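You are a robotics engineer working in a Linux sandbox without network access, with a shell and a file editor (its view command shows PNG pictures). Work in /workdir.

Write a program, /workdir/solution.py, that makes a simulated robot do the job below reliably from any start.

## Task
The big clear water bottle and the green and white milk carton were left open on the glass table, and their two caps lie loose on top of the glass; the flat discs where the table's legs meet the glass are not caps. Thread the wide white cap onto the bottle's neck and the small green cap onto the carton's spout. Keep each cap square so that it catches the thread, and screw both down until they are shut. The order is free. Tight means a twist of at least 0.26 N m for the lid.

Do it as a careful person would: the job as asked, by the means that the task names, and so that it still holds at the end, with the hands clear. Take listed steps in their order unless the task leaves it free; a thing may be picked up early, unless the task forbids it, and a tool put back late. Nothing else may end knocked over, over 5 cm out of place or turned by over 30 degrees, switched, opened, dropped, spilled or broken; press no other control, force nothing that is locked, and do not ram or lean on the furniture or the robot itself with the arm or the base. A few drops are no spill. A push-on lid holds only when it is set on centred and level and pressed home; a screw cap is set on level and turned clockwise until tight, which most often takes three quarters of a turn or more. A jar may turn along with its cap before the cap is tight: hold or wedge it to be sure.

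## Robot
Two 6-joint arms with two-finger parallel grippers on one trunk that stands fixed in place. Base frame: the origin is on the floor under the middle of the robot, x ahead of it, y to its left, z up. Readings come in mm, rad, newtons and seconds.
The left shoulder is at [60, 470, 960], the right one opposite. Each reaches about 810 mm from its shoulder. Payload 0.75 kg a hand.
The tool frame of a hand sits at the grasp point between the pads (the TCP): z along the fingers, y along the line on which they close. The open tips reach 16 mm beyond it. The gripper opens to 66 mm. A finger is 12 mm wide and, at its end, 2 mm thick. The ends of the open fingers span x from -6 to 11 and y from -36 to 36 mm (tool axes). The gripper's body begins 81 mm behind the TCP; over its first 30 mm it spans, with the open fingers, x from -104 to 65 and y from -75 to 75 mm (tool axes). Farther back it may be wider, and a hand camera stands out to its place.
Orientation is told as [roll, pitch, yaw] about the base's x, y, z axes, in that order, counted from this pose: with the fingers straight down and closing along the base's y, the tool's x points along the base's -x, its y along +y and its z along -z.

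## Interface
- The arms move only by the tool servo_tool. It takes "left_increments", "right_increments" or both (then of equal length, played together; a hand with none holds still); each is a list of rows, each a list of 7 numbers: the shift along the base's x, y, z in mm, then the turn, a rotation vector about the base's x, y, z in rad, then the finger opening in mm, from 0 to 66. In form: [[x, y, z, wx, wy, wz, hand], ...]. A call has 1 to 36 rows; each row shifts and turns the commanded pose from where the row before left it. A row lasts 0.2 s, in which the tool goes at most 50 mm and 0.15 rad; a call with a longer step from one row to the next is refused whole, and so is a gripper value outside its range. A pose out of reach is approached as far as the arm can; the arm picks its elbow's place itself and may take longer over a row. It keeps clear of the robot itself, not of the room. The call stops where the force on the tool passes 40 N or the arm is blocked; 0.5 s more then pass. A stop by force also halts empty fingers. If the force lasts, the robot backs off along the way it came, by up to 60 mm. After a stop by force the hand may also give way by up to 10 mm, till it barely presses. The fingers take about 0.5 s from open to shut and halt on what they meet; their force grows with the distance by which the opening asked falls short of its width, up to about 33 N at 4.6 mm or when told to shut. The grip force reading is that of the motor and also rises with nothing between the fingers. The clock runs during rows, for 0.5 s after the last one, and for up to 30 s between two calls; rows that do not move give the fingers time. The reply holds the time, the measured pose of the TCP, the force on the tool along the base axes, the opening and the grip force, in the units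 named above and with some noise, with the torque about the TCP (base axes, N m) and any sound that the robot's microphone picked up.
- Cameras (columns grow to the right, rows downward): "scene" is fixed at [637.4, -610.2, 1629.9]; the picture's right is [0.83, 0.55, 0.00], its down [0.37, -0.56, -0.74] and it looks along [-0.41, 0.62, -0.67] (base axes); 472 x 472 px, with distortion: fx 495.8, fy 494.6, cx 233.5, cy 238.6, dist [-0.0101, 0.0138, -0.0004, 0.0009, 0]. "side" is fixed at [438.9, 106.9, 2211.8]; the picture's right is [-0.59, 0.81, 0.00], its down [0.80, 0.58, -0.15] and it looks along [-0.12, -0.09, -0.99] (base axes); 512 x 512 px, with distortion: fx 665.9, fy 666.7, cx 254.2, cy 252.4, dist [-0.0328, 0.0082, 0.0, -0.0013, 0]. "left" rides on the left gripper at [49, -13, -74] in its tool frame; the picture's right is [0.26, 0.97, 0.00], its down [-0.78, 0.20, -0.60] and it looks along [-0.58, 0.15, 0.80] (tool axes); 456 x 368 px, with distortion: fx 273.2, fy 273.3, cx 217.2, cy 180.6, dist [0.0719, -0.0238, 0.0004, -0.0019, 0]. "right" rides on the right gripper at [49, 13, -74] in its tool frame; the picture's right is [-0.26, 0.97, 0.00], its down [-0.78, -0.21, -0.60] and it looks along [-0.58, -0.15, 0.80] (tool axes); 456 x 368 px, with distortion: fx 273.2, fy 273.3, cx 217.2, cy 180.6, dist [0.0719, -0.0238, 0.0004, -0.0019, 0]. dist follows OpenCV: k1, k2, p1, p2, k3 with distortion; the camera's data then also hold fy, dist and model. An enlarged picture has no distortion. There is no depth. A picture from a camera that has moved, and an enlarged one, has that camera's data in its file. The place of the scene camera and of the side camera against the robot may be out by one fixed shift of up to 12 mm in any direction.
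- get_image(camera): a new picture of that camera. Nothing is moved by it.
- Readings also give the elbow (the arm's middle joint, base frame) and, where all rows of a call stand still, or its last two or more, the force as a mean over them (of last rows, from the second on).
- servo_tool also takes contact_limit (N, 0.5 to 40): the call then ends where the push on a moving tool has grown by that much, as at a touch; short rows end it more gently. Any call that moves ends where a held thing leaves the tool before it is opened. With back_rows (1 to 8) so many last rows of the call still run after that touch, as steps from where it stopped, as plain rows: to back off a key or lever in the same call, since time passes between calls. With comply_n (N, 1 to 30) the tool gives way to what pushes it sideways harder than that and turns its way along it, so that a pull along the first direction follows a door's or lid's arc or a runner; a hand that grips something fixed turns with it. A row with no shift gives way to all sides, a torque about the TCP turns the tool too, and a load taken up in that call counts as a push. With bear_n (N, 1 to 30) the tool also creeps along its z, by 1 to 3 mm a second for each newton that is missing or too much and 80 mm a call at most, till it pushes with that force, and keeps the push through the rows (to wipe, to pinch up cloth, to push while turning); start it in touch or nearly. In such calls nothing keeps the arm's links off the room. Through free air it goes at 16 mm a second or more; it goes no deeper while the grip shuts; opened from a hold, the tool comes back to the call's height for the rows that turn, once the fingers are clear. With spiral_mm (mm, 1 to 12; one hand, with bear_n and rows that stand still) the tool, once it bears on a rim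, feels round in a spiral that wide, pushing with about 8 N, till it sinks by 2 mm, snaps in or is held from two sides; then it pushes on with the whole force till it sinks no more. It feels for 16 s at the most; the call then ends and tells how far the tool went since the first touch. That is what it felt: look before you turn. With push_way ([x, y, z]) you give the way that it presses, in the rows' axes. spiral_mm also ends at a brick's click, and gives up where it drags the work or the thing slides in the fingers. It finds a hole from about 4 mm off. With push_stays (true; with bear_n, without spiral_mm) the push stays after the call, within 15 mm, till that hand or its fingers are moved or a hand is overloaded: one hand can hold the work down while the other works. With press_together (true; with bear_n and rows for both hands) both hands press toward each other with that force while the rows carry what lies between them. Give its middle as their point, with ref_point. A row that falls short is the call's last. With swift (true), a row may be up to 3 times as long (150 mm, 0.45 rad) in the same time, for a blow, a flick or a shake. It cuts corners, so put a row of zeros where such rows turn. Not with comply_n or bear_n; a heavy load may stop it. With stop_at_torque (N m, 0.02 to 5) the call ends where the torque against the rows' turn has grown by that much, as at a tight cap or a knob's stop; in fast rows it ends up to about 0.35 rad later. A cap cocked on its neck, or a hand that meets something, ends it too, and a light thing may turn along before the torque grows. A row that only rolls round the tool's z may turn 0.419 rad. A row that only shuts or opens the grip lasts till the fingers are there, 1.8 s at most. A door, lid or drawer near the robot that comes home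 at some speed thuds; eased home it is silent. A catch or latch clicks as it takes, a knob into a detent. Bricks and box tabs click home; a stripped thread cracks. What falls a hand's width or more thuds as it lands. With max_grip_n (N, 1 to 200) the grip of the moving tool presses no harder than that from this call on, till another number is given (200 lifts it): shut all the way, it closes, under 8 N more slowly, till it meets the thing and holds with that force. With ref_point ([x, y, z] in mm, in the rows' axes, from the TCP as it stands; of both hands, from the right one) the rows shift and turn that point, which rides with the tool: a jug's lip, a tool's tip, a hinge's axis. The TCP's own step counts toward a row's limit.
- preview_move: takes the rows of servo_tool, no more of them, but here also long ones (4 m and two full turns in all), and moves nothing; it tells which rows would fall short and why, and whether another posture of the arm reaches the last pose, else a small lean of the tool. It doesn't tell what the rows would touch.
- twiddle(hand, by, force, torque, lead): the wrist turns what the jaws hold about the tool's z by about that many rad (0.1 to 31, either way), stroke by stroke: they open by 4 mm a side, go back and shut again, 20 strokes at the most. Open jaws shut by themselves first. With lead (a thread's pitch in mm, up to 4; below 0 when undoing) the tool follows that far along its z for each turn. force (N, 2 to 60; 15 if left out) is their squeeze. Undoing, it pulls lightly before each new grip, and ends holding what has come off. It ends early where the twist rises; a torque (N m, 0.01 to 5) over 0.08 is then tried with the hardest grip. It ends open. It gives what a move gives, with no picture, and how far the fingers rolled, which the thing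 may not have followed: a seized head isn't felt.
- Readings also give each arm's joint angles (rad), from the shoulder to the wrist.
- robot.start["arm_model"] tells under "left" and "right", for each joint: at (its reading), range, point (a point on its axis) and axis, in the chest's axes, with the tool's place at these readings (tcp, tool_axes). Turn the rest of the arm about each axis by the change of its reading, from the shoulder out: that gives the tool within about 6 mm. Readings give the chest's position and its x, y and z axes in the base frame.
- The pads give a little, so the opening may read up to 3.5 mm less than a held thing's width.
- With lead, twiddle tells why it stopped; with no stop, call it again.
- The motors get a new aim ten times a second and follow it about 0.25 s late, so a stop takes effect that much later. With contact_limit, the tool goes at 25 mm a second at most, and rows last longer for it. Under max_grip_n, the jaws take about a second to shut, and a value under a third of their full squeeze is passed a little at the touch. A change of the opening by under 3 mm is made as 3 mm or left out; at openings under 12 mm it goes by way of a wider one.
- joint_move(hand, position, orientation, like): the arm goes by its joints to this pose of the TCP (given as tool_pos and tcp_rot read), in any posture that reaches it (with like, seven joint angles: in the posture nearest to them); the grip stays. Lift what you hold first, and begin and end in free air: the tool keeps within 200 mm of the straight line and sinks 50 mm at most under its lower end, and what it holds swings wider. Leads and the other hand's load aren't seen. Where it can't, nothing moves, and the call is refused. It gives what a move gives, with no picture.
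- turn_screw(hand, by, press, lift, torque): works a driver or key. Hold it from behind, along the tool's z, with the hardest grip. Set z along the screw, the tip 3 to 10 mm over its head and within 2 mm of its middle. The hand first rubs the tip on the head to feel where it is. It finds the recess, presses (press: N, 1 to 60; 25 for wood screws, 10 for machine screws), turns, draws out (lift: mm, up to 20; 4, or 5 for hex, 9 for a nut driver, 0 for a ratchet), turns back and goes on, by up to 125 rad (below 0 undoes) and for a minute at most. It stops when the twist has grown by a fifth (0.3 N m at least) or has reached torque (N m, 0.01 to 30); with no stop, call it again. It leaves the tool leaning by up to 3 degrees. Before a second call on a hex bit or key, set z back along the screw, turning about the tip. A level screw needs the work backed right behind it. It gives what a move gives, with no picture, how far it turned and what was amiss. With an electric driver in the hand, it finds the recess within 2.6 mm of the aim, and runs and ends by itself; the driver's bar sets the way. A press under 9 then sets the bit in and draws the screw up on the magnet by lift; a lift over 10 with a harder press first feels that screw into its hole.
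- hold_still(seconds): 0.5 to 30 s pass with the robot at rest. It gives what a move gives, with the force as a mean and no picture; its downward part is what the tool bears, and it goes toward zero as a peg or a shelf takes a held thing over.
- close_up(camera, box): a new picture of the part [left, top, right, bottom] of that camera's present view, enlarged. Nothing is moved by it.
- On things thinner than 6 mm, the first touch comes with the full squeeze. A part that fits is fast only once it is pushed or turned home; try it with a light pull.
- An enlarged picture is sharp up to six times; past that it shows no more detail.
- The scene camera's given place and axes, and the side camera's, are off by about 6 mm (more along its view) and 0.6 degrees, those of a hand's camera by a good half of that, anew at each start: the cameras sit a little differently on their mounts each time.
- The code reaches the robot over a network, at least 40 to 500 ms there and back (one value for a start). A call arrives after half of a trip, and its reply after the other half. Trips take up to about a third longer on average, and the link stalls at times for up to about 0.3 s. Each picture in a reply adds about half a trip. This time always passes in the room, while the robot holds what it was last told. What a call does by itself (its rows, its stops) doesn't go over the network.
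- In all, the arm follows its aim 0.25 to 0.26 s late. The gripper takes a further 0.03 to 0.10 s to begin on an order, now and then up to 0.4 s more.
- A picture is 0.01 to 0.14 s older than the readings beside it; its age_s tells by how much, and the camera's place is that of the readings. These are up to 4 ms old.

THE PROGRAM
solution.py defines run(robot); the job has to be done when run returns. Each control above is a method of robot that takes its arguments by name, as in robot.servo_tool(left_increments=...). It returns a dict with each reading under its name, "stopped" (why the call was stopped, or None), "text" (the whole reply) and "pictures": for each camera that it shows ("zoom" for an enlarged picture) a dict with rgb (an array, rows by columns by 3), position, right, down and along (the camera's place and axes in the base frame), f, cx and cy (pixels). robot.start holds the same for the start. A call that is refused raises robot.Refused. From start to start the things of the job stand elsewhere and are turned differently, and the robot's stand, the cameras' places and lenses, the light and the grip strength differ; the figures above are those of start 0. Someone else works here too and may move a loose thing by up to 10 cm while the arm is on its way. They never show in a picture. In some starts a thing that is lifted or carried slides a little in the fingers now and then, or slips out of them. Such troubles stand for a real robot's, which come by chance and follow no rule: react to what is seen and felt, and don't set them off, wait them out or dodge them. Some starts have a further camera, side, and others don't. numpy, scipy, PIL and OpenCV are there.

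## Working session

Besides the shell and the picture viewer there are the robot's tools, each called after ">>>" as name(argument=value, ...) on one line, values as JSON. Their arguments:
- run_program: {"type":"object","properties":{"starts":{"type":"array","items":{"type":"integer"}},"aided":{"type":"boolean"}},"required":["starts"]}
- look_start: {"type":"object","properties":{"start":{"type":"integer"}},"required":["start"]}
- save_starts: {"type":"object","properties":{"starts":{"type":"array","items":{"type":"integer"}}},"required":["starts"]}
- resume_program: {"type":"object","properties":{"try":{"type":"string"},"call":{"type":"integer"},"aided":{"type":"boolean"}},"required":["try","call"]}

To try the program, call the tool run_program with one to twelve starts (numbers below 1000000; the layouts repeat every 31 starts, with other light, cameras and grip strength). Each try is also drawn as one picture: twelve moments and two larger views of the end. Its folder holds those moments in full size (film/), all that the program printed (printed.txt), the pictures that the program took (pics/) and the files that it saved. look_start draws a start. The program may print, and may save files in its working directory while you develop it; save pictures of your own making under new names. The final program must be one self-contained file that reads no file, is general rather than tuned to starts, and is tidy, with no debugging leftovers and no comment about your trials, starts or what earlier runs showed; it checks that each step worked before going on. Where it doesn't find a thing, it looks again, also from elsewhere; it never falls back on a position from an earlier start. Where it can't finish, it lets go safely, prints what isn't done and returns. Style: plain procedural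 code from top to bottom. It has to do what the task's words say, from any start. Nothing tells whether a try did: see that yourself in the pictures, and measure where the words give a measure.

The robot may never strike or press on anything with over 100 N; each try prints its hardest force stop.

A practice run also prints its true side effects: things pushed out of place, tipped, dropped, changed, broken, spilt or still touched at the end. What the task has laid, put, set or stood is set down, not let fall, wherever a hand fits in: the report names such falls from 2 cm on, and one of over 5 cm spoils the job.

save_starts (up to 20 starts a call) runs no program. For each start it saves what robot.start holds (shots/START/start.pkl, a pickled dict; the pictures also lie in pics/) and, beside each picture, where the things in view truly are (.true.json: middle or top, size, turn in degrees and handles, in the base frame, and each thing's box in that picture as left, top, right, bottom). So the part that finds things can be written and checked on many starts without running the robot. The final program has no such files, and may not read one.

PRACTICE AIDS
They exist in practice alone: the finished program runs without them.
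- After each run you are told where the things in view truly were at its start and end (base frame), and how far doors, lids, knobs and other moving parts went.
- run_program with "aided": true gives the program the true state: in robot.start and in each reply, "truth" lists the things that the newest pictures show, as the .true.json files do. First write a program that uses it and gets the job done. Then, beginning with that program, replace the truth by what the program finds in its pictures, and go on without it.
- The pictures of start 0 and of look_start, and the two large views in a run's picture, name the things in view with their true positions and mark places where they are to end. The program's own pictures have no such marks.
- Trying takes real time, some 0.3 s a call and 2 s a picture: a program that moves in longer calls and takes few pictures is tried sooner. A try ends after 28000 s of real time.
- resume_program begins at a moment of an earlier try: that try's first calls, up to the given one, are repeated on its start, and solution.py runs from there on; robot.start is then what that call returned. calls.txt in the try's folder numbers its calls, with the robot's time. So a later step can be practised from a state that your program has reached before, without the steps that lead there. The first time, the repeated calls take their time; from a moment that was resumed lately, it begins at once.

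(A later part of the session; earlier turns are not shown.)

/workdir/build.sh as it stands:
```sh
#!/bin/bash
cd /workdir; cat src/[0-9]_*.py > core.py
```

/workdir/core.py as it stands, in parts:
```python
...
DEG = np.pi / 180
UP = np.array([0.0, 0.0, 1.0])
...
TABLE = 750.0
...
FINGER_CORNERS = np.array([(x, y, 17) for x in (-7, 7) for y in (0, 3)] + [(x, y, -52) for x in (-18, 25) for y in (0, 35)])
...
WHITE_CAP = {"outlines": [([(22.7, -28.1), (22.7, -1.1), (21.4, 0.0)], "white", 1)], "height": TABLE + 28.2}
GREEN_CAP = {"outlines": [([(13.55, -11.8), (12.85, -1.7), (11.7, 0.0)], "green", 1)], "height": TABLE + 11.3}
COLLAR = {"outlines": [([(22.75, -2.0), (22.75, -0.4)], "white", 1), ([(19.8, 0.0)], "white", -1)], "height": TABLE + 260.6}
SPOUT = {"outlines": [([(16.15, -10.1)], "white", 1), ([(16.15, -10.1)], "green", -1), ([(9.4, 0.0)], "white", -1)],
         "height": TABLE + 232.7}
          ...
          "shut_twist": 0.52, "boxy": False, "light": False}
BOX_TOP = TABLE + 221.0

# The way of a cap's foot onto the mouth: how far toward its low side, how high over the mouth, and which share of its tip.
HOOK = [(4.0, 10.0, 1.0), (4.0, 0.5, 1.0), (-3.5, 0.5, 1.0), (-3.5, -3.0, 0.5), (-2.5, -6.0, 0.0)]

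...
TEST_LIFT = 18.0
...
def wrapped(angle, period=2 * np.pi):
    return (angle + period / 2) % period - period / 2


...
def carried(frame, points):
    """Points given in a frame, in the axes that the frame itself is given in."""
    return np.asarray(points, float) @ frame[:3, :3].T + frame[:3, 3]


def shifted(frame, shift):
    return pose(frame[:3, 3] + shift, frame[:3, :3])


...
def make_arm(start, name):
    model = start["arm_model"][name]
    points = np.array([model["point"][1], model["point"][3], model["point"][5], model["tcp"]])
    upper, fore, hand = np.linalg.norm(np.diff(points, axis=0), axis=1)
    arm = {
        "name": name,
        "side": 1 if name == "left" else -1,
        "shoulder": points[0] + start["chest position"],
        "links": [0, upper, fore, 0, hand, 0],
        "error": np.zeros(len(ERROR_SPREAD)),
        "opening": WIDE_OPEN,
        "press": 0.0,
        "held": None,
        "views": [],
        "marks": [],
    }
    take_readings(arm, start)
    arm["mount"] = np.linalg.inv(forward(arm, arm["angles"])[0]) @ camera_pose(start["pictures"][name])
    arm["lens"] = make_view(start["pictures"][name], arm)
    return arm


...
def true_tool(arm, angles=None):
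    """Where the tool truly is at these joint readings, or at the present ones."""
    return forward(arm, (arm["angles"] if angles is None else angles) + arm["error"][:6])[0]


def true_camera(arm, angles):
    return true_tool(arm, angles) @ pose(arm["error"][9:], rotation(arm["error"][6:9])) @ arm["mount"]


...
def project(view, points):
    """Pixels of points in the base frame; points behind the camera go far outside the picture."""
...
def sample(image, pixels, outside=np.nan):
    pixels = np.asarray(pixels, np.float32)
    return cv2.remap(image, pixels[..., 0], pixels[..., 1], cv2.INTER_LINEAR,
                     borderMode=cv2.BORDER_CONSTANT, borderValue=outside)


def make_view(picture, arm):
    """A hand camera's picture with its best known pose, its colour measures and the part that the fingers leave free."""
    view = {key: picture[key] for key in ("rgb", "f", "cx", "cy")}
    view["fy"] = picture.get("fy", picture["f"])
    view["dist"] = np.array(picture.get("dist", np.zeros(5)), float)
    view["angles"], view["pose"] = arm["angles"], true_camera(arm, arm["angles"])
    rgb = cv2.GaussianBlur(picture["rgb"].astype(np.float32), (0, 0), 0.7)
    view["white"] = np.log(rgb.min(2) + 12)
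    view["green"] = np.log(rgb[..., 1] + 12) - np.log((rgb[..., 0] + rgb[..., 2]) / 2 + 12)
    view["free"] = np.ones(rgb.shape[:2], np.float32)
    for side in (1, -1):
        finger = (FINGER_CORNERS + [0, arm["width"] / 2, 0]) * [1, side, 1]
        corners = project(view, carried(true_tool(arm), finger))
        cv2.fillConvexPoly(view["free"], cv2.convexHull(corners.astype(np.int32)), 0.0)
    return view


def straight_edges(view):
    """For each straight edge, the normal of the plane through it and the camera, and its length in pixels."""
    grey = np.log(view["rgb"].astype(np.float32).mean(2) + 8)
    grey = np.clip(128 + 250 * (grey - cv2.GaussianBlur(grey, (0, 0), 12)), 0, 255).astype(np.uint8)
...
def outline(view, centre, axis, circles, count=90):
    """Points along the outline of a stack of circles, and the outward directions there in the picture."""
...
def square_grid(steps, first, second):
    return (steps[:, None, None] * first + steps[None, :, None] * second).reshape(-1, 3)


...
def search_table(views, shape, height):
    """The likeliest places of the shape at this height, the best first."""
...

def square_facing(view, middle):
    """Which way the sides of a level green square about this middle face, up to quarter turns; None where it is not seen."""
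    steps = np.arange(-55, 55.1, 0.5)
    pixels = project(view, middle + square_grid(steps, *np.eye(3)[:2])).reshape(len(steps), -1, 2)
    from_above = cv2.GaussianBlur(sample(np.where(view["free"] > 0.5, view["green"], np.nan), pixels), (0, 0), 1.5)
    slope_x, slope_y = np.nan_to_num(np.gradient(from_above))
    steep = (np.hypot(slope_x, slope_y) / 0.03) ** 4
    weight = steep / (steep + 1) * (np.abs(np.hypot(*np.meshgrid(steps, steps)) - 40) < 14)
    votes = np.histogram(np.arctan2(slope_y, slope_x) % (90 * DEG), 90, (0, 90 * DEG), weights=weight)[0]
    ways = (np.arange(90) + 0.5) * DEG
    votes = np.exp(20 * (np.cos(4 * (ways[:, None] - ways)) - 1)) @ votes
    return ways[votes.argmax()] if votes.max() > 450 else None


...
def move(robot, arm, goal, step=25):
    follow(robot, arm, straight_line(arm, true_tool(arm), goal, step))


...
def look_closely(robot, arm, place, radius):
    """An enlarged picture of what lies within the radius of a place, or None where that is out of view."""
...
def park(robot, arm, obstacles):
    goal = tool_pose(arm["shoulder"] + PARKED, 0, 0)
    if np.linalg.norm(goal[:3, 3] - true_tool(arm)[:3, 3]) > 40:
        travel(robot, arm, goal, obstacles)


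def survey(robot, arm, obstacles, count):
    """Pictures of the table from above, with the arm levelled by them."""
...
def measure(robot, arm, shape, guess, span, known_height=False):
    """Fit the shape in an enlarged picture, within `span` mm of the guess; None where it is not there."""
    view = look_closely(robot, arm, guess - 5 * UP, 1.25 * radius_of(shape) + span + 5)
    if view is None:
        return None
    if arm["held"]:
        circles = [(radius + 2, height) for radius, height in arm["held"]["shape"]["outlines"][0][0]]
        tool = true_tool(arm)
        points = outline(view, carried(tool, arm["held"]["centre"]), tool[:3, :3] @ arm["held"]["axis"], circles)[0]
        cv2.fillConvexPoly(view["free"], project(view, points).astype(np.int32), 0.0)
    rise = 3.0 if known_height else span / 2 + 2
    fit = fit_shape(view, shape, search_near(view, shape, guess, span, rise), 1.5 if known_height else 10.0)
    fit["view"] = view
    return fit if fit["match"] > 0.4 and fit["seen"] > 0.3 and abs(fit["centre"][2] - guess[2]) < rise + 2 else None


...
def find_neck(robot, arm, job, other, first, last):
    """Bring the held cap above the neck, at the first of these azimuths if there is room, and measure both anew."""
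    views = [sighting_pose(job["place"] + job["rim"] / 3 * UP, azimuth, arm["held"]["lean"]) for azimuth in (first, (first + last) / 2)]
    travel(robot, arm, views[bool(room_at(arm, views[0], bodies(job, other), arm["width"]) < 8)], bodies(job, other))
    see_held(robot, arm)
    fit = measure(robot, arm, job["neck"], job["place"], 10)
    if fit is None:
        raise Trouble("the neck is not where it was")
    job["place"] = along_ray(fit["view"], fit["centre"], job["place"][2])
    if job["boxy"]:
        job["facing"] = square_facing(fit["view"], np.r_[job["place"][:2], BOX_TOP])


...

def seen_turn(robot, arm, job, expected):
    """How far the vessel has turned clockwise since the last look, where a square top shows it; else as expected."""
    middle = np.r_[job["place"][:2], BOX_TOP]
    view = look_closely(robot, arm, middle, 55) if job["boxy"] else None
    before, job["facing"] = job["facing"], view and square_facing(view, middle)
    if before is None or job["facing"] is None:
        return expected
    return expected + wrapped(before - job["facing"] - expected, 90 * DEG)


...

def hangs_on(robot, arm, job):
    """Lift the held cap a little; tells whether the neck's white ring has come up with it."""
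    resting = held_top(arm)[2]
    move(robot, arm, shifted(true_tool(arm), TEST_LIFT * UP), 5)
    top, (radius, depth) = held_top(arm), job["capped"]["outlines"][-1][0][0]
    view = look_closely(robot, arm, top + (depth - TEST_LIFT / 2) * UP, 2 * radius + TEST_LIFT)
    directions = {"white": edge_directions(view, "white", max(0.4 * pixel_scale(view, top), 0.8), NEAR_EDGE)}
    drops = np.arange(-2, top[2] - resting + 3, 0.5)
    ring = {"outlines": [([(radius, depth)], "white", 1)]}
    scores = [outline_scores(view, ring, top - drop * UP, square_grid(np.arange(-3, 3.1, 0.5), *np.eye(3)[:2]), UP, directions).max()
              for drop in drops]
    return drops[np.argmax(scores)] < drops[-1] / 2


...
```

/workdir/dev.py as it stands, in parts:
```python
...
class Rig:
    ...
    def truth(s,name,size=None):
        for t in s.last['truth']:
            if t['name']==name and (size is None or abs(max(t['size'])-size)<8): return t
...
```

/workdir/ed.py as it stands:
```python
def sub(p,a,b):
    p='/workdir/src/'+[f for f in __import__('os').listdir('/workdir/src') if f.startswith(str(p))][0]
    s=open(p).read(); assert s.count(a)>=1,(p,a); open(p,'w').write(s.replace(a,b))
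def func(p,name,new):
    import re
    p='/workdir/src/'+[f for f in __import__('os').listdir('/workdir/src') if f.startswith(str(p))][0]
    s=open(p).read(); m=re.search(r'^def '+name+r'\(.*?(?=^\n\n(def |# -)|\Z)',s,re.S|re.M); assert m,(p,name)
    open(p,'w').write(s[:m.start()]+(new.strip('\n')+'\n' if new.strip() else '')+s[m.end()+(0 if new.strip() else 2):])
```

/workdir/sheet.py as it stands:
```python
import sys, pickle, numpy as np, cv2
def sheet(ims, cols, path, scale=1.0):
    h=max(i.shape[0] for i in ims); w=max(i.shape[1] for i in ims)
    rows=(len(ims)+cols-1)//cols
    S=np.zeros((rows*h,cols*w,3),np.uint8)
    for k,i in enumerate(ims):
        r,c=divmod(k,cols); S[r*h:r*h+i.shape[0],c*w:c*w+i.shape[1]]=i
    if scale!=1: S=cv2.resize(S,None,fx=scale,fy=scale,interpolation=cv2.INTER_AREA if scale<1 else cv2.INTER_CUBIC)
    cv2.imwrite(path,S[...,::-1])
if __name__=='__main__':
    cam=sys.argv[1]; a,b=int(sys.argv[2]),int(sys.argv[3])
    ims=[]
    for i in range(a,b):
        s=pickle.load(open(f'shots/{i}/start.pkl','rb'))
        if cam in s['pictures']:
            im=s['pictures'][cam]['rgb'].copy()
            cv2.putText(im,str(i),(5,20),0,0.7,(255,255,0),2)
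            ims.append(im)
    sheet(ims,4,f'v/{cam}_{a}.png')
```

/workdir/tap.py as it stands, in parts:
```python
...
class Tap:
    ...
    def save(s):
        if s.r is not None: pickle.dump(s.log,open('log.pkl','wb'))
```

View /workdir/t.png

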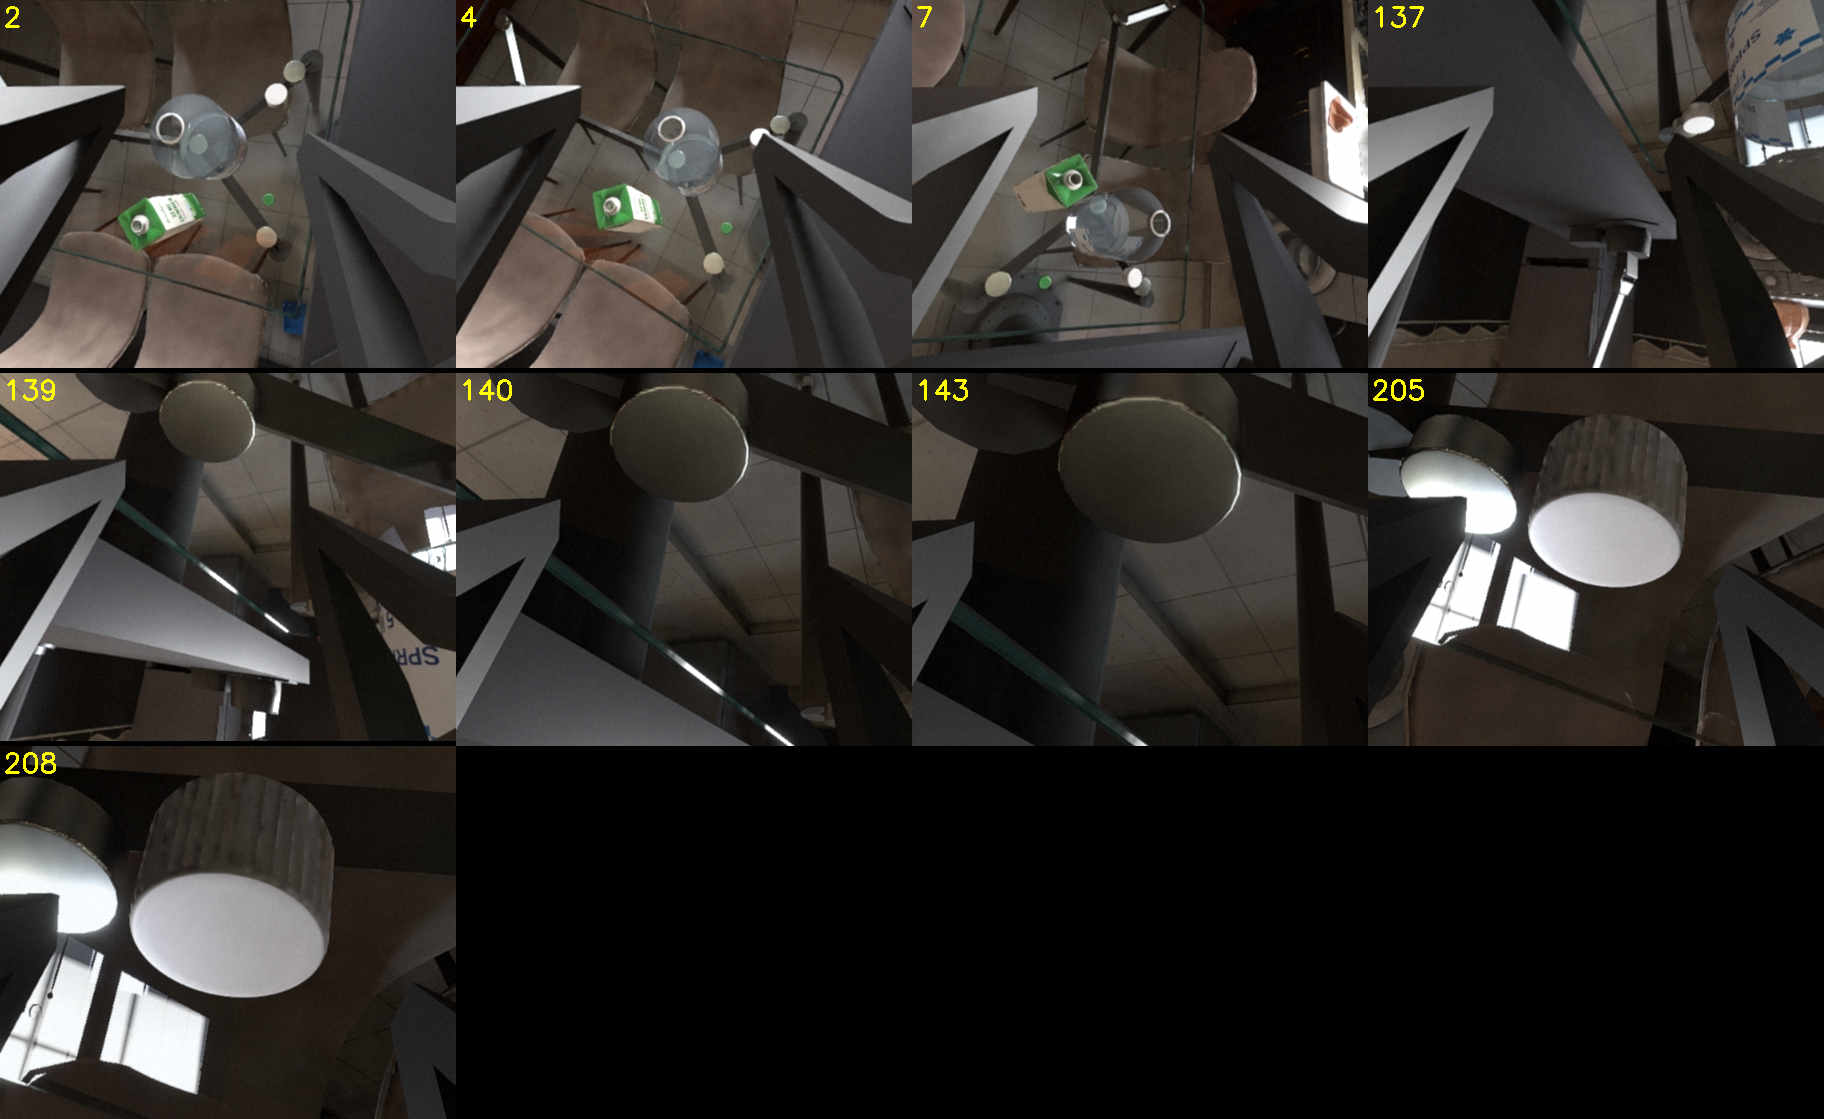

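```bash
cd /workdir && grep -B12 -A8 "UNSEATED" runs/047_start69/dbg.txt | cut -c1-200; sed -n '/SET_DOWN/,/LEAVE_AS/p' runs/047_start62/dbg.txt | cut -c1-200
```

```text
[139|203] neck [ 429.58  -56.69 1011.19] err [ 0.8  0.2  0.2 -3.7  1.  -0.9  0.   0.1 -0. ] [-2.2  2.2  2. ]
[139|203] plan right 7.0 110 30
[141|207] measure 778 NO
[144|210] measure 778 ok [ 306.9 -184.1  779.1] [-7.1 -2.1  0.9] m0.89 s1.00
[147|212] measure 778 ok [ 306.4 -184.1  778.3] [0.3 0.1 0. ] m0.81 s1.00
[153|219] held [-5.2  0.  -5.6] [-0.49 -0.   -0.87] scale 1.001 fit [ 0. -0.  0.] [-0.2  0.5] m0.84 44.2 27.2
[155|220] held [-5.2  0.  -5.6] [-0.49 -0.   -0.87] scale 1.001 fit [ 0. -0. -0.] [-0.1  0.7] m0.88 44.2 26.8
[155|220] FETCH_CAP  [ 429.6  -56.7 1011.2] tw 0.00 rel 0 turned 0 along 0 wc[311, -180, 779] y-91 t1 bottle[430, -50, 894] y-90 t0
[157|225] held [-4.   0.  -4.8] [-0.49 -0.   -0.87] scale 1.001 fit [-0. -0.  0.] [0.8 0.9] m0.51 43.8 25.8
[158|225] measure 1011 ok [ 429.2  -55.9 1009.3] [-0.4  0.8 -1.8] m0.84 s0.54
[160|229]   move [ -2.8 -11.9  23.3] wc[428, -60, 1055] y-132 t15 bottle[430, -50, 894] y-90 t0
[161|231]   move [-0.7 -4.2 20.8] wc[430, -52, 1052] y-133 t15 bottle[430, -49, 894] y-90 t0
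[163|234] UNSEATED rel 0 turned 0 along 0 wc[430, -50, 1064] y-132 t1 bottle[430, -50, 894] y-90 t0
[165|236] held [-4.   0.  -4.8] [-0.49 -0.   -0.87] scale 1.001 fit [ 0.   0.1 -0.2] [0.8 0.4] m0.51 43.8 25.8
[166|236] measure 1011 ok [ 429.6  -56.  1009.5] [ 1.   1.4 -1.7] m0.85 s0.56
[168|240]   move [ -3.3 -12.4  26. ] wc[428, -60, 1057] y-132 t15 bottle[430, -50, 894] y-90 t0
[174|247]   move [-0.7 -3.2 17.6] wc[431, -52, 1049] y-133 t14 bottle[431, -49, 894] y-90 t0
[176|251] SEATED rel 0 turned 0 along 0 wc[429, -51, 1031] y-132 t0 bottle[430, -50, 894] y-90 t0
[177|253]   step 27/27 press 6 [ 428.8  -57.8 1044.7] [11. 11.  5.] e1.07 tw -0.04 strain 0 rel 25 turned 27 along 0 wc[430, -52, 1030] y-159 t0 bottle[430, -52, 894] y-92 t0
[178|255]   step 28/27 press 6 [ 429.1  -57.4 1044.3] [ -6. -10.   6.] e0.99 tw 0.02 strain 0 rel 51 turned 54 along 0 wc[430, -52, 1030] y174 t0 bottle[430, -52, 894] y-93 t0
[179|257]   step 26/26 press 6 [ 428.6  -56.5 1044.3] [-11. -22.  -2.] e0.75 tw 0.00 strain 0 rel 76 turned 80 along 0 wc[429, -51, 1030] y148 t0 bottle[429, -52, 894] y-94 t0
[62|129] SET_DOWN  [470.9 188.9 990.2] tw 0.00 rel 82 turned 78 along 2 gc[478, 197, 984] y-103 t2 carton[474, 200, 867] y39 t2
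[62|129] plan_strokes [ 126. -199.    0.]
[64|133] LET_GO  [470.9 188.9 990.2] tw 0.00 rel 82 turned 78 along 2 gc[470, 203, 983] y-103 t0 carton[470, 203, 866] y39 t0
[66|137] measure 987 ok [463.1 194.7 989.1] [-7.8  5.7  0.1] m0.67 s1.00
[68|140] measure 987 ok [462.8 195.1 987.6] [-0.3  0.5 -1.4] m0.74 s1.00
[76|153] REGRIP  [462.8 195.1 987.6] tw 0.00 rel 82 turned 78 along 2 gc[470, 203, 983] y-103 t0 carton[470, 203, 866] y39 t0
[78|156]   step 32/32 press 6 [463.  195.1 987.1] [ 0. -1. 12.] e0.91 tw 0.02 strain 0 rel 115 turned 110 along 2 gc[470, 203, 983] y-136 t0 carton[471, 203, 866] y39 t0
[80|160]   step 32/32 press 6 [462.9 194.9 986.8] [-10.   7.   2.] e0.90 tw -0.02 strain 0 rel 148 turned 143 along 2 gc[471, 203, 982] y-169 t0 carton[471, 203, 866] y39 t0
[82|164]   step 32/32 press 6 [462.9 195.1 986.4] [-1.  1. 12.] e0.90 tw 0.01 strain 0 rel 179 turned 175 along 2 gc[471, 203, 982] y159 t0 carton[471, 203, 866] y38 t0
[84|167]   step 33/32 press 6 [463.9 195.3 986.3] [-10.   8.   3.] e0.89 tw -0.04 strain 0 rel 214 turned 208 along 2 gc[472, 203, 982] y125 t1 carton[471, 203, 867] y39 t0
[86|171]   step 33/32 press 6 [464.3 195.6 985.9] [-3.  0. 10.] e0.89 tw 0.03 strain 0 rel 246 turned 239 along 3 gc[472, 203, 981] y92 t1 carton[471, 203, 867] y38 t0
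[86|171] TURN_CAP  [464.3 195.6 987.6] tw 0.00 rel 246 turned 239 along 3 gc[472, 203, 981] y92 t1 carton[471, 203, 867] y38 t0
[86|171] plan_strokes [ 126. -199.    0.]
[89|177] LET_GO  [464.3 195.6 987.6] tw 0.00 rel 246 turned 239 along 3 gc[471, 203, 981] y92 t0 carton[471, 203, 866] y38 t0
[91|180] measure 987 ok [462.9 194.8 989.3] [-1.3 -0.8  2.1] m1.00 s1.00
[97|191] REGRIP  [462.9 194.8 989.3] tw 0.00 rel 246 turned 239 along 3 gc[470, 202, 981] y92 t0 carton[471, 203, 867] y38 t0
[98|192]   step -0/0 press 11 [463.3 194.2 988.9] [ 0.  2. 22.] e0.94 tw -0.13 strain 0 rel 246 turned 239 along 3 gc[470, 202, 981] y92 t0 carton[470, 203, 867] y38 t0
[99|194]   step -0/0 press 22 [463.8 194.3 988.7] [-13.  13.  18.] e0.93 tw -0.19 strain 0 rel 246 turned 239 along 3 gc[470, 202, 981] y92 t0 carton[471, 203, 867] y38 t0
[101|196]   step 15/16 press 22 [463.8 193.2 988.5] [-10.   8.  18.] e0.93 tw 0.06 strain 0 rel 257 turned 251 along 6 gc[471, 201, 981] y77 t0 carton[471, 201, 867] y34 t0
[103|198]   step 7/7 press 22 [462.2 190.6 988.2] [-9.  8. 22.] e0.93 tw 0.08 strain 0 rel 257 turned 251 along 13 gc[469, 198, 981] y70 t0 carton[469, 198, 867] y27 t0
[105|200]   step 6/7 press 22 [462.3 190.4 988.1] [ 5. -6. 32.] e0.93 tw 0.26 strain 6 rel 263 turned 258 along 13 gc[469, 198, 981] y64 t0 carton[469, 198, 866] y27 t0
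[107|203]   step 6/7 press 22 [462.3 190.2 988.1] [-14.   6.  16.] e0.93 tw 0.23 strain 13 rel 268 turned 264 along 13 gc[469, 198, 981] y58 t0 carton[469, 198, 866] y26 t0
[109|205]   step 6/7 press 22 [462.8 191.  988.1] [-14.   9.  20.] e0.92 tw 0.30 strain 19 rel 270 turned 265 along 18 gc[470, 199, 981] y52 t0 carton[470, 199, 866] y22 t0
[111|207]   step 5/7 press 22 [463.7 191.9 988. ] [ 7. -7. 33.] e0.92 tw 0.35 strain 24 rel 270 turned 266 along 23 gc[471, 200, 981] y47 t0 carton[471, 200, 866] y17 t0
[113|210]   step 7/7 press 22 [463.9 191.6 988. ] [-16.  14.  15.] e0.92 tw 0.11 strain 24 rel 270 turned 266 along 29 gc[471, 200, 981] y41 t0 carton[471, 200, 866] y11 t0
[115|212]   step 6/7 press 22 [464.4 191.8 987.9] [ 4. -4. 30.] e0.92 tw 0.43 strain 30 rel 270 turned 265 along 36 gc[471, 200, 981] y35 t0 carton[471, 200, 866] y5 t0
[117|214]   step 6/7 press 22 [464.5 191.4 988. ] [-15.  12.  16.] e0.92 tw 0.27 strain 36 rel 270 turned 266 along 41 gc[472, 200, 981] y29 t0 carton[472, 200, 866] y-1 t0
[119|217]   step 6/7 press 24 [464.6 190.3 987.9] [-18.  13.  18.] e0.91 tw 0.27 strain 43 rel 270 turned 267 along 47 gc[471, 198, 981] y23 t0 carton[472, 198, 866] y-7 t0
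[121|219]   step 6/7 press 25 [464.4 189.7 987.8] [ 0.  0. 32.] e0.91 tw 0.45 strain 48 rel 270 turned 266 along 53 gc[471, 198, 981] y18 t0 carton[471, 198, 866] y-12 t0
[123|221]   step 6/7 press 26 [464.5 189.7 987.7] [-6.  5. 25.] e0.91 tw 0.38 strain 54 rel 270 turned 268 along 57 gc[472, 198, 981] y13 t0 carton[471, 198, 866] y-17 t0
[123|221] WRING  [464.5 189.7 989.3] tw 0.45 rel 270 turned 268 along 57 gc[472, 198, 981] y13 t0 carton[471, 198, 866] y-17 t0
[123|221] plan_strokes [ 125. -200.    0.]
[124|224]   step 1/0 press 2 [464.2 189.7 988.3] [-10.   7.  -1.] e0.91 tw -0.09 strain 54 rel 269 turned 268 along 57 gc[472, 198, 981] y13 t0 carton[472, 198, 867] y-18 t0
[126|227]   step -28/-28 press 2 [463.7 189.4 988.3] [-0.  0.  2.] e0.91 tw -0.19 strain 54 rel 269 turned 267 along 30 gc[471, 198, 981] y41 t0 carton[471, 198, 867] y10 t0
[128|230]   step -29/-29 press 2 [466.  190.8 988.1] [-7.  5.  3.] e0.90 tw -0.23 strain 54 rel 270 turned 267 along 1 gc[473, 199, 981] y70 t0 carton[473, 199, 867] y40 t0
[128|230] TURN_CAP  [466.  190.8 989.3] tw 0.45 rel 270 turned 267 along 1 gc[473, 199, 981] y70 t0 carton[473, 199, 867] y40 t0
[130|235] LET_GO  [466.  190.8 989.3] tw 0.45 rel 269 turned 267 along 1 gc[473, 199, 981] y71 t0 carton[473, 199, 866] y40 t0
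[131|235] measure 987 ok [465.3 190.7 988.8] [-0.7 -0.1  1.9] m1.02 s1.00
[132|235] LEAVE_AS_FOUND  [465.3 190.7 988.8] tw 0.45 rel 269 turned 267 along 0 gc[473, 199, 981] y71 t0 carton[473, 199, 866] y40 t0
```

```bash
cd /workdir && python - <<'E'
from ed import *
sub(0,'HOOK = [(4.0, 10.0, 1.0), (4.0, 0.5, 1.0), (-3.5, 0.5, 1.0), (-3.5, -3.0, 0.5), (-2.5, -6.0, 0.0)]',
 'HOOK = [(4.0, 10.0, 1.0), (4.0, 0.5, 1.0), (-3.5, -1.5, 1.0), (-3.5, -4.5, 1.0), (-3.0, -6.0, 0.5), (-2.0, -7.5, 0.0)]')
func(2,'make_view','''
def make_view(picture, arm):
    """A hand camera's picture with its best known pose, its colour measures and the part that fingers and cap leave free."""
    view = {key: picture[key] for key in ("rgb", "f", "cx", "cy")}
    view["fy"] = picture.get("fy", picture["f"])
    view["dist"] = np.array(picture.get("dist", np.zeros(5)), float)
    view["angles"], view["pose"] = arm["angles"], true_camera(arm, arm["angles"])
    rgb = cv2.GaussianBlur(picture["rgb"].astype(np.float32), (0, 0), 0.7)
    view["white"] = np.log(rgb.min(2) + 12)
    view["green"] = np.log(rgb[..., 1] + 12) - np.log((rgb[..., 0] + rgb[..., 2]) / 2 + 12)
    view["free"] = np.ones(rgb.shape[:2], np.float32)
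    tool, held = true_tool(arm), arm["held"]
    in_the_way = [carried(tool, (FINGER_CORNERS + [0, arm["width"] / 2, 0]) * [1, side, 1]) for side in (1, -1)]
    if held:
        circles = [(radius + 2, height) for radius, height in held["shape"]["outlines"][0][0]]
        in_the_way.append(outline(view, carried(tool, held["centre"]), tool[:3, :3] @ held["axis"], circles)[0])
    for corners in in_the_way:
        cv2.fillConvexPoly(view["free"], cv2.convexHull(project(view, corners).astype(np.int32)), 0.0)
    return view
''')
sub(5,'''    if arm["held"]:
        circles = [(radius + 2, height) for radius, height in arm["held"]["shape"]["outlines"][0][0]]
        tool = true_tool(arm)
        points = outline(view, carried(tool, arm["held"]["centre"]), tool[:3, :3] @ arm["held"]["axis"], circles)[0]
        cv2.fillConvexPoly(view["free"], project(view, points).astype(np.int32), 0.0)
''','')
func(2,'square_facing','''
def green_from_above(view, place):
    """The picture's green measure as a map of the carton's top about this place; it is blank where the view is not free."""
    grid = np.r_[place[:2], BOX_TOP] + square_grid(MAP_STEPS, *np.eye(3)[:2])
    pixels = project(view, grid).reshape(len(MAP_STEPS), -1, 2)
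    return cv2.GaussianBlur(sample(np.where(view["free"] > 0.5, view["green"], np.nan), pixels), (0, 0), 1.5)


def map_difference(first, second):
    """How much two green maps differ, at the best of their small shifts against each other."""
    first, second, shifts = np.clip(first, 0, 0.4), np.clip(second, 0, 0.4), range(-10, 11, 2)
    return min(np.nanmean(np.abs(first - np.roll(second, (down, right), (0, 1)))) for down in shifts for right in shifts)


def square_facing(view, place):
    """Which way the sides of the carton's top face, up to quarter turns; None where they are not seen."""
    slope_x, slope_y = np.nan_to_num(np.gradient(green_from_above(view, place)))
    steep = (np.hypot(slope_x, slope_y) / 0.03) ** 4
    weight = steep / (steep + 1) * (np.abs(np.hypot(*np.meshgrid(MAP_STEPS, MAP_STEPS)) - 40) < 14)
    votes = np.histogram(np.arctan2(slope_y, slope_x) % (90 * DEG), 90, (0, 90 * DEG), weights=weight)[0]
    ways = (np.arange(90) + 0.5) * DEG
    votes = np.exp(20 * (np.cos(4 * (ways[:, None] - ways)) - 1)) @ votes
    return ways[votes.argmax()] if votes.max() > 450 else None
''')
sub(0,'BOX_TOP = TABLE + 221.0\n','BOX_TOP = TABLE + 221.0\nMAP_STEPS = np.arange(-55, 55.1, 0.5)\n')
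sub(7,'square_facing(fit["view"], np.r_[job["place"][:2], BOX_TOP])','square_facing(fit["view"], job["place"])')
func(8,'seen_turn','''
def look_at_box(robot, arm, job):
    return look_closely(robot, arm, np.r_[job["place"][:2], BOX_TOP], MAP_STEPS[-1])


def seen_turn(robot, arm, job, expected):
    """How far the vessel has turned clockwise since the last look, where a square top shows it; else as expected."""
    view = look_at_box(robot, arm, job) if job["boxy"] else None
    before, job["facing"] = job["facing"], view and square_facing(view, job["place"])
    if before is None or job["facing"] is None:
        return expected
    return expected + wrapped(before - job["facing"] - expected, 90 * DEG)
''')
func(8,'hangs_on','''
def hangs_on(robot, arm, job):
    """Lift the held cap a little; tells whether the carton's top has kept its place in the picture, and so come up too."""
    before = look_at_box(robot, arm, job)
    move(robot, arm, shifted(true_tool(arm), TEST_LIFT * UP), 5)
    after = look_at_box(robot, arm, job)
    first, lifted, standing = (green_from_above(view, job["place"]) for view in (before, dict(after, pose=before["pose"]), after))
    return map_difference(first, lifted) < map_difference(first, standing)
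''')
E
./build.sh; cp core.py core48.py
cat > solution.py <<'E'
import sys; sys.path.insert(0,'/workdir')
from tap import *
import core48 as C
from core48 import *
def run(robot):
    R=Tap(robot); arms=[make_arm(R.start,n) for n in ('left','right')]; arm=arms[0]; out=open('dbg.txt','w')
    arm["views"].append({"angles": arm["lens"]["angles"], "edges": straight_edges(arm["lens"])})
    park(R,arms[1],[]); views=survey(R,arm,[],3); last={}; ff=C.fit_shape
    def fs(*a,**k): last['f']=ff(*a,**k); return last['f']
    C.fit_shape=fs
    for nm,sh in (('gc',GREEN_CAP),('wc',WHITE_CAP),('carton',SPOUT),('bottle',COLLAR)):
        s=''
        for p in search_table(views,sh,sh['height']):
            last.clear(); r=measure(R,arm,sh,p,20); f=last.get('f'); t=R.truth.get(nm)
            s+=f" | d{np.linalg.norm(p[:2]-t['centre'][:2]) if t else -1:4.0f} {'ok' if r else 'NO'} "+(f"m{f['match']:.2f} s{f['seen']:.2f} z{f['centre'][2]-p[2]:+3.0f}" if f else ' '*16)
        print(f'{nm:7}',s,file=out)
    R.save()
E
```

```text
(no output)
```

>>> run_program(starts=[66,71,72,73,74,75,76,77,78,79,80,82], aided=true)

```text
start 66: the program ran to its end; ended at 30 s after 19 calls; force stops 0; side effects: none; picture: runs/048_start66/film.png
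truly, at the start (base frame, mm): big water bottle middle [430.0, 50.0, 894.0], turned -90.0 degrees; milk carton middle [477.0, 213.0, 866.0], turned -48.0 degrees; lid middle [290.0, 150.0, 755.0], turned -90.0 degrees
truly, at the end (base frame, mm): big water bottle middle [430.0, 50.0, 894.0], turned -90.0 degrees; milk carton middle [477.0, 213.0, 866.0], turned -48.0 degrees

start 71: the program ran to its end; ended at 24 s after 19 calls; force stops 0; side effects: none; picture: runs/048_start71/film.png
truly, at the start (base frame, mm): big water bottle middle [430.0, 0.0, 894.0], turned -90.0 degrees; milk carton middle [343.0, 236.0, 866.0], turned 23.0 degrees; lid middle [290.0, 100.0, 755.0], turned -90.0 degrees
truly, at the end (base frame, mm): big water bottle middle [430.0, 0.0, 894.0], turned -90.0 degrees; milk carton middle [343.0, 236.0, 866.0], turned 23.0 degrees

start 72: the program ran to its end; ended at 27 s after 19 calls; force stops 0; side effects: none; picture: runs/048_start72/film.png
truly, at the start (base frame, mm): big water bottle middle [430.0, 0.0, 894.0], turned -90.0 degrees; milk carton middle [316.0, 261.0, 866.0], turned 23.0 degrees; lid middle [290.0, 100.0, 755.0], turned -90.0 degrees
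truly, at the end (base frame, mm): big water bottle middle [430.0, 0.0, 894.0], turned -90.0 degrees; milk carton middle [316.0, 261.0, 866.0], turned 23.0 degrees

start 73: the program ran to its end; ended at 23 s after 19 calls; force stops 0; side effects: none; picture: runs/048_start73/film.png
truly, at the start (base frame, mm): big water bottle middle [430.0, 0.0, 894.0], turned -90.0 degrees; milk carton middle [382.0, 186.0, 866.0], turned 58.0 degrees; lid middle [290.0, 100.0, 755.0], turned -90.0 degrees
truly, at the end (base frame, mm): big water bottle middle [430.0, 0.0, 894.0], turned -90.0 degrees; milk carton middle [382.0, 186.0, 866.0], turned 58.0 degrees

start 74: the program ran to its end; ended at 27 s after 19 calls; force stops 0; side effects: none; picture: runs/048_start74/film.png
truly, at the start (base frame, mm): big water bottle middle [430.0, 50.0, 894.0], turned -90.0 degrees; milk carton middle [525.0, 255.0, 866.0], turned 171.0 degrees; lid middle [290.0, 150.0, 755.0], turned -90.0 degrees
truly, at the end (base frame, mm): big water bottle middle [430.0, 50.0, 894.0], turned -90.0 degrees; milk carton middle [525.0, 255.0, 866.0], turned 171.0 degrees

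start 75: the program ran to its end; ended at 29 s after 20 calls; force stops 0; side effects: none; picture: runs/048_start75/film.png
truly, at the start (base frame, mm): big water bottle middle [430.0, -50.0, 894.0], turned -90.0 degrees; milk carton middle [442.0, 211.0, 866.0], turned 167.0 degrees; lid middle [310.0, -180.0, 764.0], turned -90.0 degrees; lid middle [290.0, 50.0, 755.0], turned -90.0 degrees
truly, at the end (base frame, mm): big water bottle middle [430.0, -50.0, 894.0], turned -90.0 degrees; milk carton middle [442.0, 211.0, 866.0], turned 167.0 degrees

start 76: the program ran to its end; ended at 35 s after 20 calls; force stops 0; side effects: none; picture: runs/048_start76/film.png
truly, at the start (base frame, mm): big water bottle middle [430.0, 0.0, 894.0], turned -90.0 degrees; milk carton middle [303.0, 242.0, 866.0], turned -179.0 degrees; lid middle [310.0, -130.0, 764.0], turned -90.0 degrees; lid middle [290.0, 100.0, 755.0], turned -90.0 degrees
truly, at the end (base frame, mm): big water bottle middle [430.0, 0.0, 894.0], turned -90.0 degrees; milk carton middle [303.0, 242.0, 866.0], turned -179.0 degrees

start 77: the program ran to its end; ended at 27 s after 19 calls; force stops 0; side effects: none; picture: runs/048_start77/film.png
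truly, at the start (base frame, mm): big water bottle middle [430.0, 0.0, 894.0], turned -90.0 degrees; milk carton middle [510.0, 250.0, 866.0], turned -143.0 degrees; lid middle [290.0, 100.0, 755.0], turned -90.0 degrees
truly, at the end (base frame, mm): big water bottle middle [430.0, 0.0, 894.0], turned -90.0 degrees; milk carton middle [510.0, 250.0, 866.0], turned -143.0 degrees

start 78: the program ran to its end; ended at 30 s after 20 calls; force stops 0; side effects: none; picture: runs/048_start78/film.png
truly, at the start (base frame, mm): big water bottle middle [430.0, 0.0, 894.0], turned -90.0 degrees; milk carton middle [330.0, 234.0, 866.0], turned 130.0 degrees; lid middle [310.0, -130.0, 764.0], turned -90.0 degrees; lid middle [290.0, 100.0, 755.0], turned -90.0 degrees
truly, at the end (base frame, mm): big water bottle middle [430.0, 0.0, 894.0], turned -90.0 degrees; milk carton middle [330.0, 234.0, 866.0], turned 130.0 degrees

start 79: the program ran to its end; ended at 23 s after 19 calls; force stops 0; side effects: none; picture: runs/048_start79/film.png
truly, at the start (base frame, mm): big water bottle middle [430.0, 0.0, 894.0], turned -90.0 degrees; milk carton middle [474.0, 165.0, 866.0], turned -162.0 degrees; lid middle [290.0, 100.0, 755.0], turned -90.0 degrees
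truly, at the end (base frame, mm): big water bottle middle [430.0, 0.0, 894.0], turned -90.0 degrees; milk carton middle [474.0, 165.0, 866.0], turned -162.0 degrees

start 80: the program ran to its end; ended at 25 s after 19 calls; force stops 0; side effects: none; picture: runs/048_start80/film.png
truly, at the start (base frame, mm): big water bottle middle [448.0, 51.0, 894.0], turned 85.0 degrees; milk carton middle [387.0, 217.0, 866.0], turned -148.0 degrees; lid middle [290.0, 50.0, 755.0], turned -90.0 degrees
truly, at the end (base frame, mm): big water bottle middle [448.0, 51.0, 894.0], turned 85.0 degrees; milk carton middle [387.0, 217.0, 866.0], turned -148.0 degrees

start 82: the program ran to its end; ended at 26 s after 19 calls; force stops 0; side effects: none; picture: runs/048_start82/film.png
truly, at the start (base frame, mm): big water bottle middle [430.0, 50.0, 894.0], turned -90.0 degrees; milk carton middle [494.0, 248.0, 866.0], turned -39.0 degrees; lid middle [290.0, 150.0, 755.0], turned -90.0 degrees
truly, at the end (base frame, mm): big water bottle middle [430.0, 50.0, 894.0], turned -90.0 degrees; milk carton middle [494.0, 248.0, 866.0], turned -39.0 degrees
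```

```bash
cd /workdir; tail -n 4 runs/048_*/dbg.txt | grep -v '^$'
```

```text
==> runs/048_start66/dbg.txt <==
gc       | d   4 ok m0.99 s1.00 z +4 | d 171 NO m0.04 s1.00 z -1 | d 197 NO m0.21 s1.00 z +3
wc       | d  -1 ok m0.77 s1.00 z+12 | d  -1 ok m0.43 s1.00 z -6 | d  -1 NO m0.26 s1.00 z-12
carton   | d   4 ok m0.97 s1.00 z +3 | d 189 NO m0.16 s1.00 z +8 | d 316 NO m0.13 s1.00 z -1
bottle   | d   3 ok m1.00 s1.00 z +4 | d 170 NO m0.16 s1.00 z -8 | d 139 NO m0.21 s1.00 z -9
==> runs/048_start71/dbg.txt <==
gc       | d   2 ok m0.70 s1.00 z +3 | d 132 NO m0.26 s1.00 z +7 | d 187 NO m0.36 s0.24 z+10
wc       | d  -1 ok m0.70 s1.00 z +7 | d  -1 NO m0.30 s1.00 z -5 | d  -1 NO m0.22 s0.60 z +7
carton   | d   2 ok m0.99 s1.00 z -1 | d 276 NO m0.18 s1.00 z +9 | d  28 NO m0.20 s1.00 z -8
bottle   | d   2 ok m0.96 s1.00 z -1 | d 254 NO m0.18 s1.00 z -4 | d 229 NO m0.16 s1.00 z -7
==> runs/048_start72/dbg.txt <==
gc       | d   6 ok m0.96 s1.00 z -2 | d 128 NO m0.17 s1.00 z-12 | d 244 NO m0.00 s0.07 z +9
wc       | d  -1 ok m0.73 s1.00 z+12 | d  -1 ok m0.59 s1.00 z+10 | d  -1 NO m0.19 s0.64 z +2
carton   | d   7 ok m0.96 s1.00 z +4 | d  37 NO m0.15 s1.00 z +3 | d 302 NO m0.16 s1.00 z+14
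bottle   | d   6 ok m0.98 s1.00 z +5 | d 295 NO m0.18 s1.00 z-16 | d 274 NO m0.14 s1.00 z +5
==> runs/048_start73/dbg.txt <==
gc       | d   4 ok m0.84 s1.00 z-12 | d 173 NO m0.02 s1.00 z -3 | d 225 NO m0.00 s1.00 z -8
wc       | d  -1 ok m0.68 s1.00 z+11 | d  -1 ok m0.57 s1.00 z-13 | d  -1 NO m0.09 s1.00 z -3
carton   | d   4 ok m0.98 s1.00 z +4 | d 259 NO m0.18 s1.00 z+11 | d  55 NO m0.24 s1.00 z-14
bottle   | d   4 ok m0.96 s1.00 z +6 | d 175 NO m0.20 s1.00 z -2 | d  47 NO m0.26 s1.00 z -8
==> runs/048_start74/dbg.txt <==
gc       | d   8 ok m0.96 s1.00 z -1 | d 250 NO m0.16 s0.62 z +8 | d 391 NO m0.00 s0.00 z+10
wc       | d  -1 ok m0.56 s1.00 z-11 | d  -1 ok m0.63 s1.00 z+10 | d  -1 NO m0.05 s0.21 z +2
carton   | d  11 ok m0.96 s0.74 z +6 | d 233 NO m0.14 s1.00 z +6 | d  57 NO m0.09 s1.00 z -2
bottle   | d  10 ok m0.95 s1.00 z +7 | d 222 NO m0.28 s0.60 z -4 | d 205 NO m0.18 s0.79 z -6
==> runs/048_start75/dbg.txt <==
gc       | d  13 ok m1.00 s1.00 z +0 | d 208 NO m0.21 s1.00 z-12 | d 309 NO m0.00 s0.00 z+10
wc       | d  13 ok m0.80 s1.00 z +7 | d 324 ok m0.48 s1.00 z +6 | d  37 ok m0.53 s1.00 z -5
carton   | d  12 ok m0.96 s1.00 z -0 | d 277 NO m0.13 s1.00 z -3 | d  42 NO m0.10 s1.00 z+10
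bottle   | d  14 ok m0.98 s1.00 z +1 | d 272 NO m0.20 s1.00 z-10 | d  59 NO m0.21 s1.00 z +2
==> runs/048_start76/dbg.txt <==
gc       | d   8 ok m0.86 s1.00 z -9 | d 178 NO m0.00 s0.21 z +4 | d 193 NO m0.00 s0.00 z +9
wc       | d  16 NO m0.66 s1.00 z+17 | d 302 NO m0.48 s1.00 z+24 | d 396 NO m0.15 s0.53 z -9
carton   | d   6 ok m0.90 s1.00 z +7 | d  65 NO m0.10 s1.00 z -4 | d 305 NO m0.16 s1.00 z+11
bottle   | d   8 ok m0.97 s1.00 z+12 | d 273 NO m0.16 s1.00 z +4 | d 148 NO m0.18 s1.00 z +6
==> runs/048_start77/dbg.txt <==
gc       | d   9 ok m0.99 s1.00 z -3 | d 401 NO m0.08 s0.81 z -6 | d 342 NO m0.00 s0.08 z +8
wc       | d  -1 ok m0.72 s1.00 z +6 | d  -1 ok m0.51 s1.00 z-13 | d  -1 NO m0.16 s0.97 z -8
carton   | d  12 ok m1.02 s0.41 z -0 | d 290 NO m0.16 s1.00 z +3 | d  27 NO m0.11 s0.53 z+12
bottle   | d   8 ok m0.97 s1.00 z -2 | d 224 NO m0.14 s1.00 z -7 | d 221 NO m0.14 s1.00 z -4
==> runs/048_start78/dbg.txt <==
gc       | d   7 NO m0.36 s1.00 z +3 | d  99 NO m0.27 s1.00 z -7 | d 198 NO m0.00 s0.00 z +9
wc       | d  13 ok m0.63 s1.00 z +9 | d 311 NO m0.18 s1.00 z -5 | d 384 NO m0.18 s0.50 z+10
carton   | d   7 ok m0.98 s1.00 z +4 | d 283 NO m0.16 s1.00 z+14 | d  48 NO m0.15 s1.00 z -8
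bottle   | d   7 ok m0.98 s1.00 z +5 | d 254 NO m0.15 s1.00 z-11 | d  49 NO m0.20 s1.00 z -7
==> runs/048_start79/dbg.txt <==
gc       | d  13 ok m0.89 s1.00 z -9 | d 278 NO m0.31 s1.00 z +6 | d 273 NO m0.09 s1.00 z +1
wc       | d  -1 ok m0.60 s1.00 z +7 | d  -1 ok m0.46 s1.00 z -1 | d  -1 NO m0.26 s0.34 z -4
carton   | d  12 ok m0.77 s1.00 z +3 | d  20 NO m0.18 s1.00 z -6 | d 193 NO m0.16 s1.00 z+15
bottle   | d  12 ok m0.99 s1.00 z +3 | d 174 NO m0.22 s1.00 z-16 | d  52 NO m0.20 s1.00 z -2
==> runs/048_start80/dbg.txt <==
gc       | d   4 ok m0.87 s1.00 z -7 | d 272 NO m0.00 s0.62 z +8 | d 286 NO m0.00 s0.31 z+11
wc       | d  -1 ok m0.44 s1.00 z +3 | d  -1 ok m0.60 s1.00 z+10 | d  -1 NO m0.12 s0.57 z -8
carton   | d   3 ok m0.99 s1.00 z +5 | d  49 NO m0.30 s1.00 z-26 | d  27 NO m0.16 s1.00 z-19
bottle   | d   5 ok m0.98 s1.00 z +8 | d 182 NO m0.19 s1.00 z -6 | d 162 NO m0.22 s1.00 z-16
==> runs/048_start82/dbg.txt <==
gc       | d   9 ok m0.92 s1.00 z-11 | d 187 NO m0.00 s1.00 z+10 | d 312 NO m0.00 s0.00 z +9
wc       | d  -1 ok m0.71 s1.00 z +2 | d  -1 ok m0.50 s1.00 z -1 | d  -1 NO m0.00 s0.00 z +8
carton   | d  13 ok m0.92 s1.00 z-11 | d 228 NO m0.13 s1.00 z+10 | d 353 NO m0.16 s1.00 z+10
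bottle   | d   6 ok m0.99 s1.00 z-11 | d 167 NO m0.20 s1.00 z-13 | d 149 NO m0.12 s1.00 z -7
```

```bash
cd /workdir && cat > t_c.py <<'E'
import glob
from tap import *
import core48 as C
from core48 import *
from sheet import sheet
ims=[]; keep=[]
for d in sorted(glob.glob('runs/048_*')):
    R=Tap(None,d[5:]); arms=[make_arm(R.start,n) for n in ('left','right')]; arm=arms[0]
    arm["views"].append({"angles": arm["lens"]["angles"], "edges": straight_edges(arm["lens"])})
    park(R,arms[1],[]); views=survey(R,arm,[],3); R.n+=3
    P=search_table(views,WHITE_CAP,778.2); Z=[]
    for p in P:
        v=look_closely(R,arm,p,50); Z.append(v); im=v['rgb'].copy(); cv2.putText(im,f'{d[14:]} {p[:2]}',(3,26),0,0.9,(255,255,0),2); ims.append(im)
    keep.append((d[14:],R.truth['bottle']['centre'],P,[{k:v[k] for k in v if k not in('white','green')} for v in views+Z]))
pickle.dump(keep,open('v/cands.pkl','wb'))
sheet(ims,6,'t.png',0.65)
E
python t_c.py
```

```text
(no output)
```

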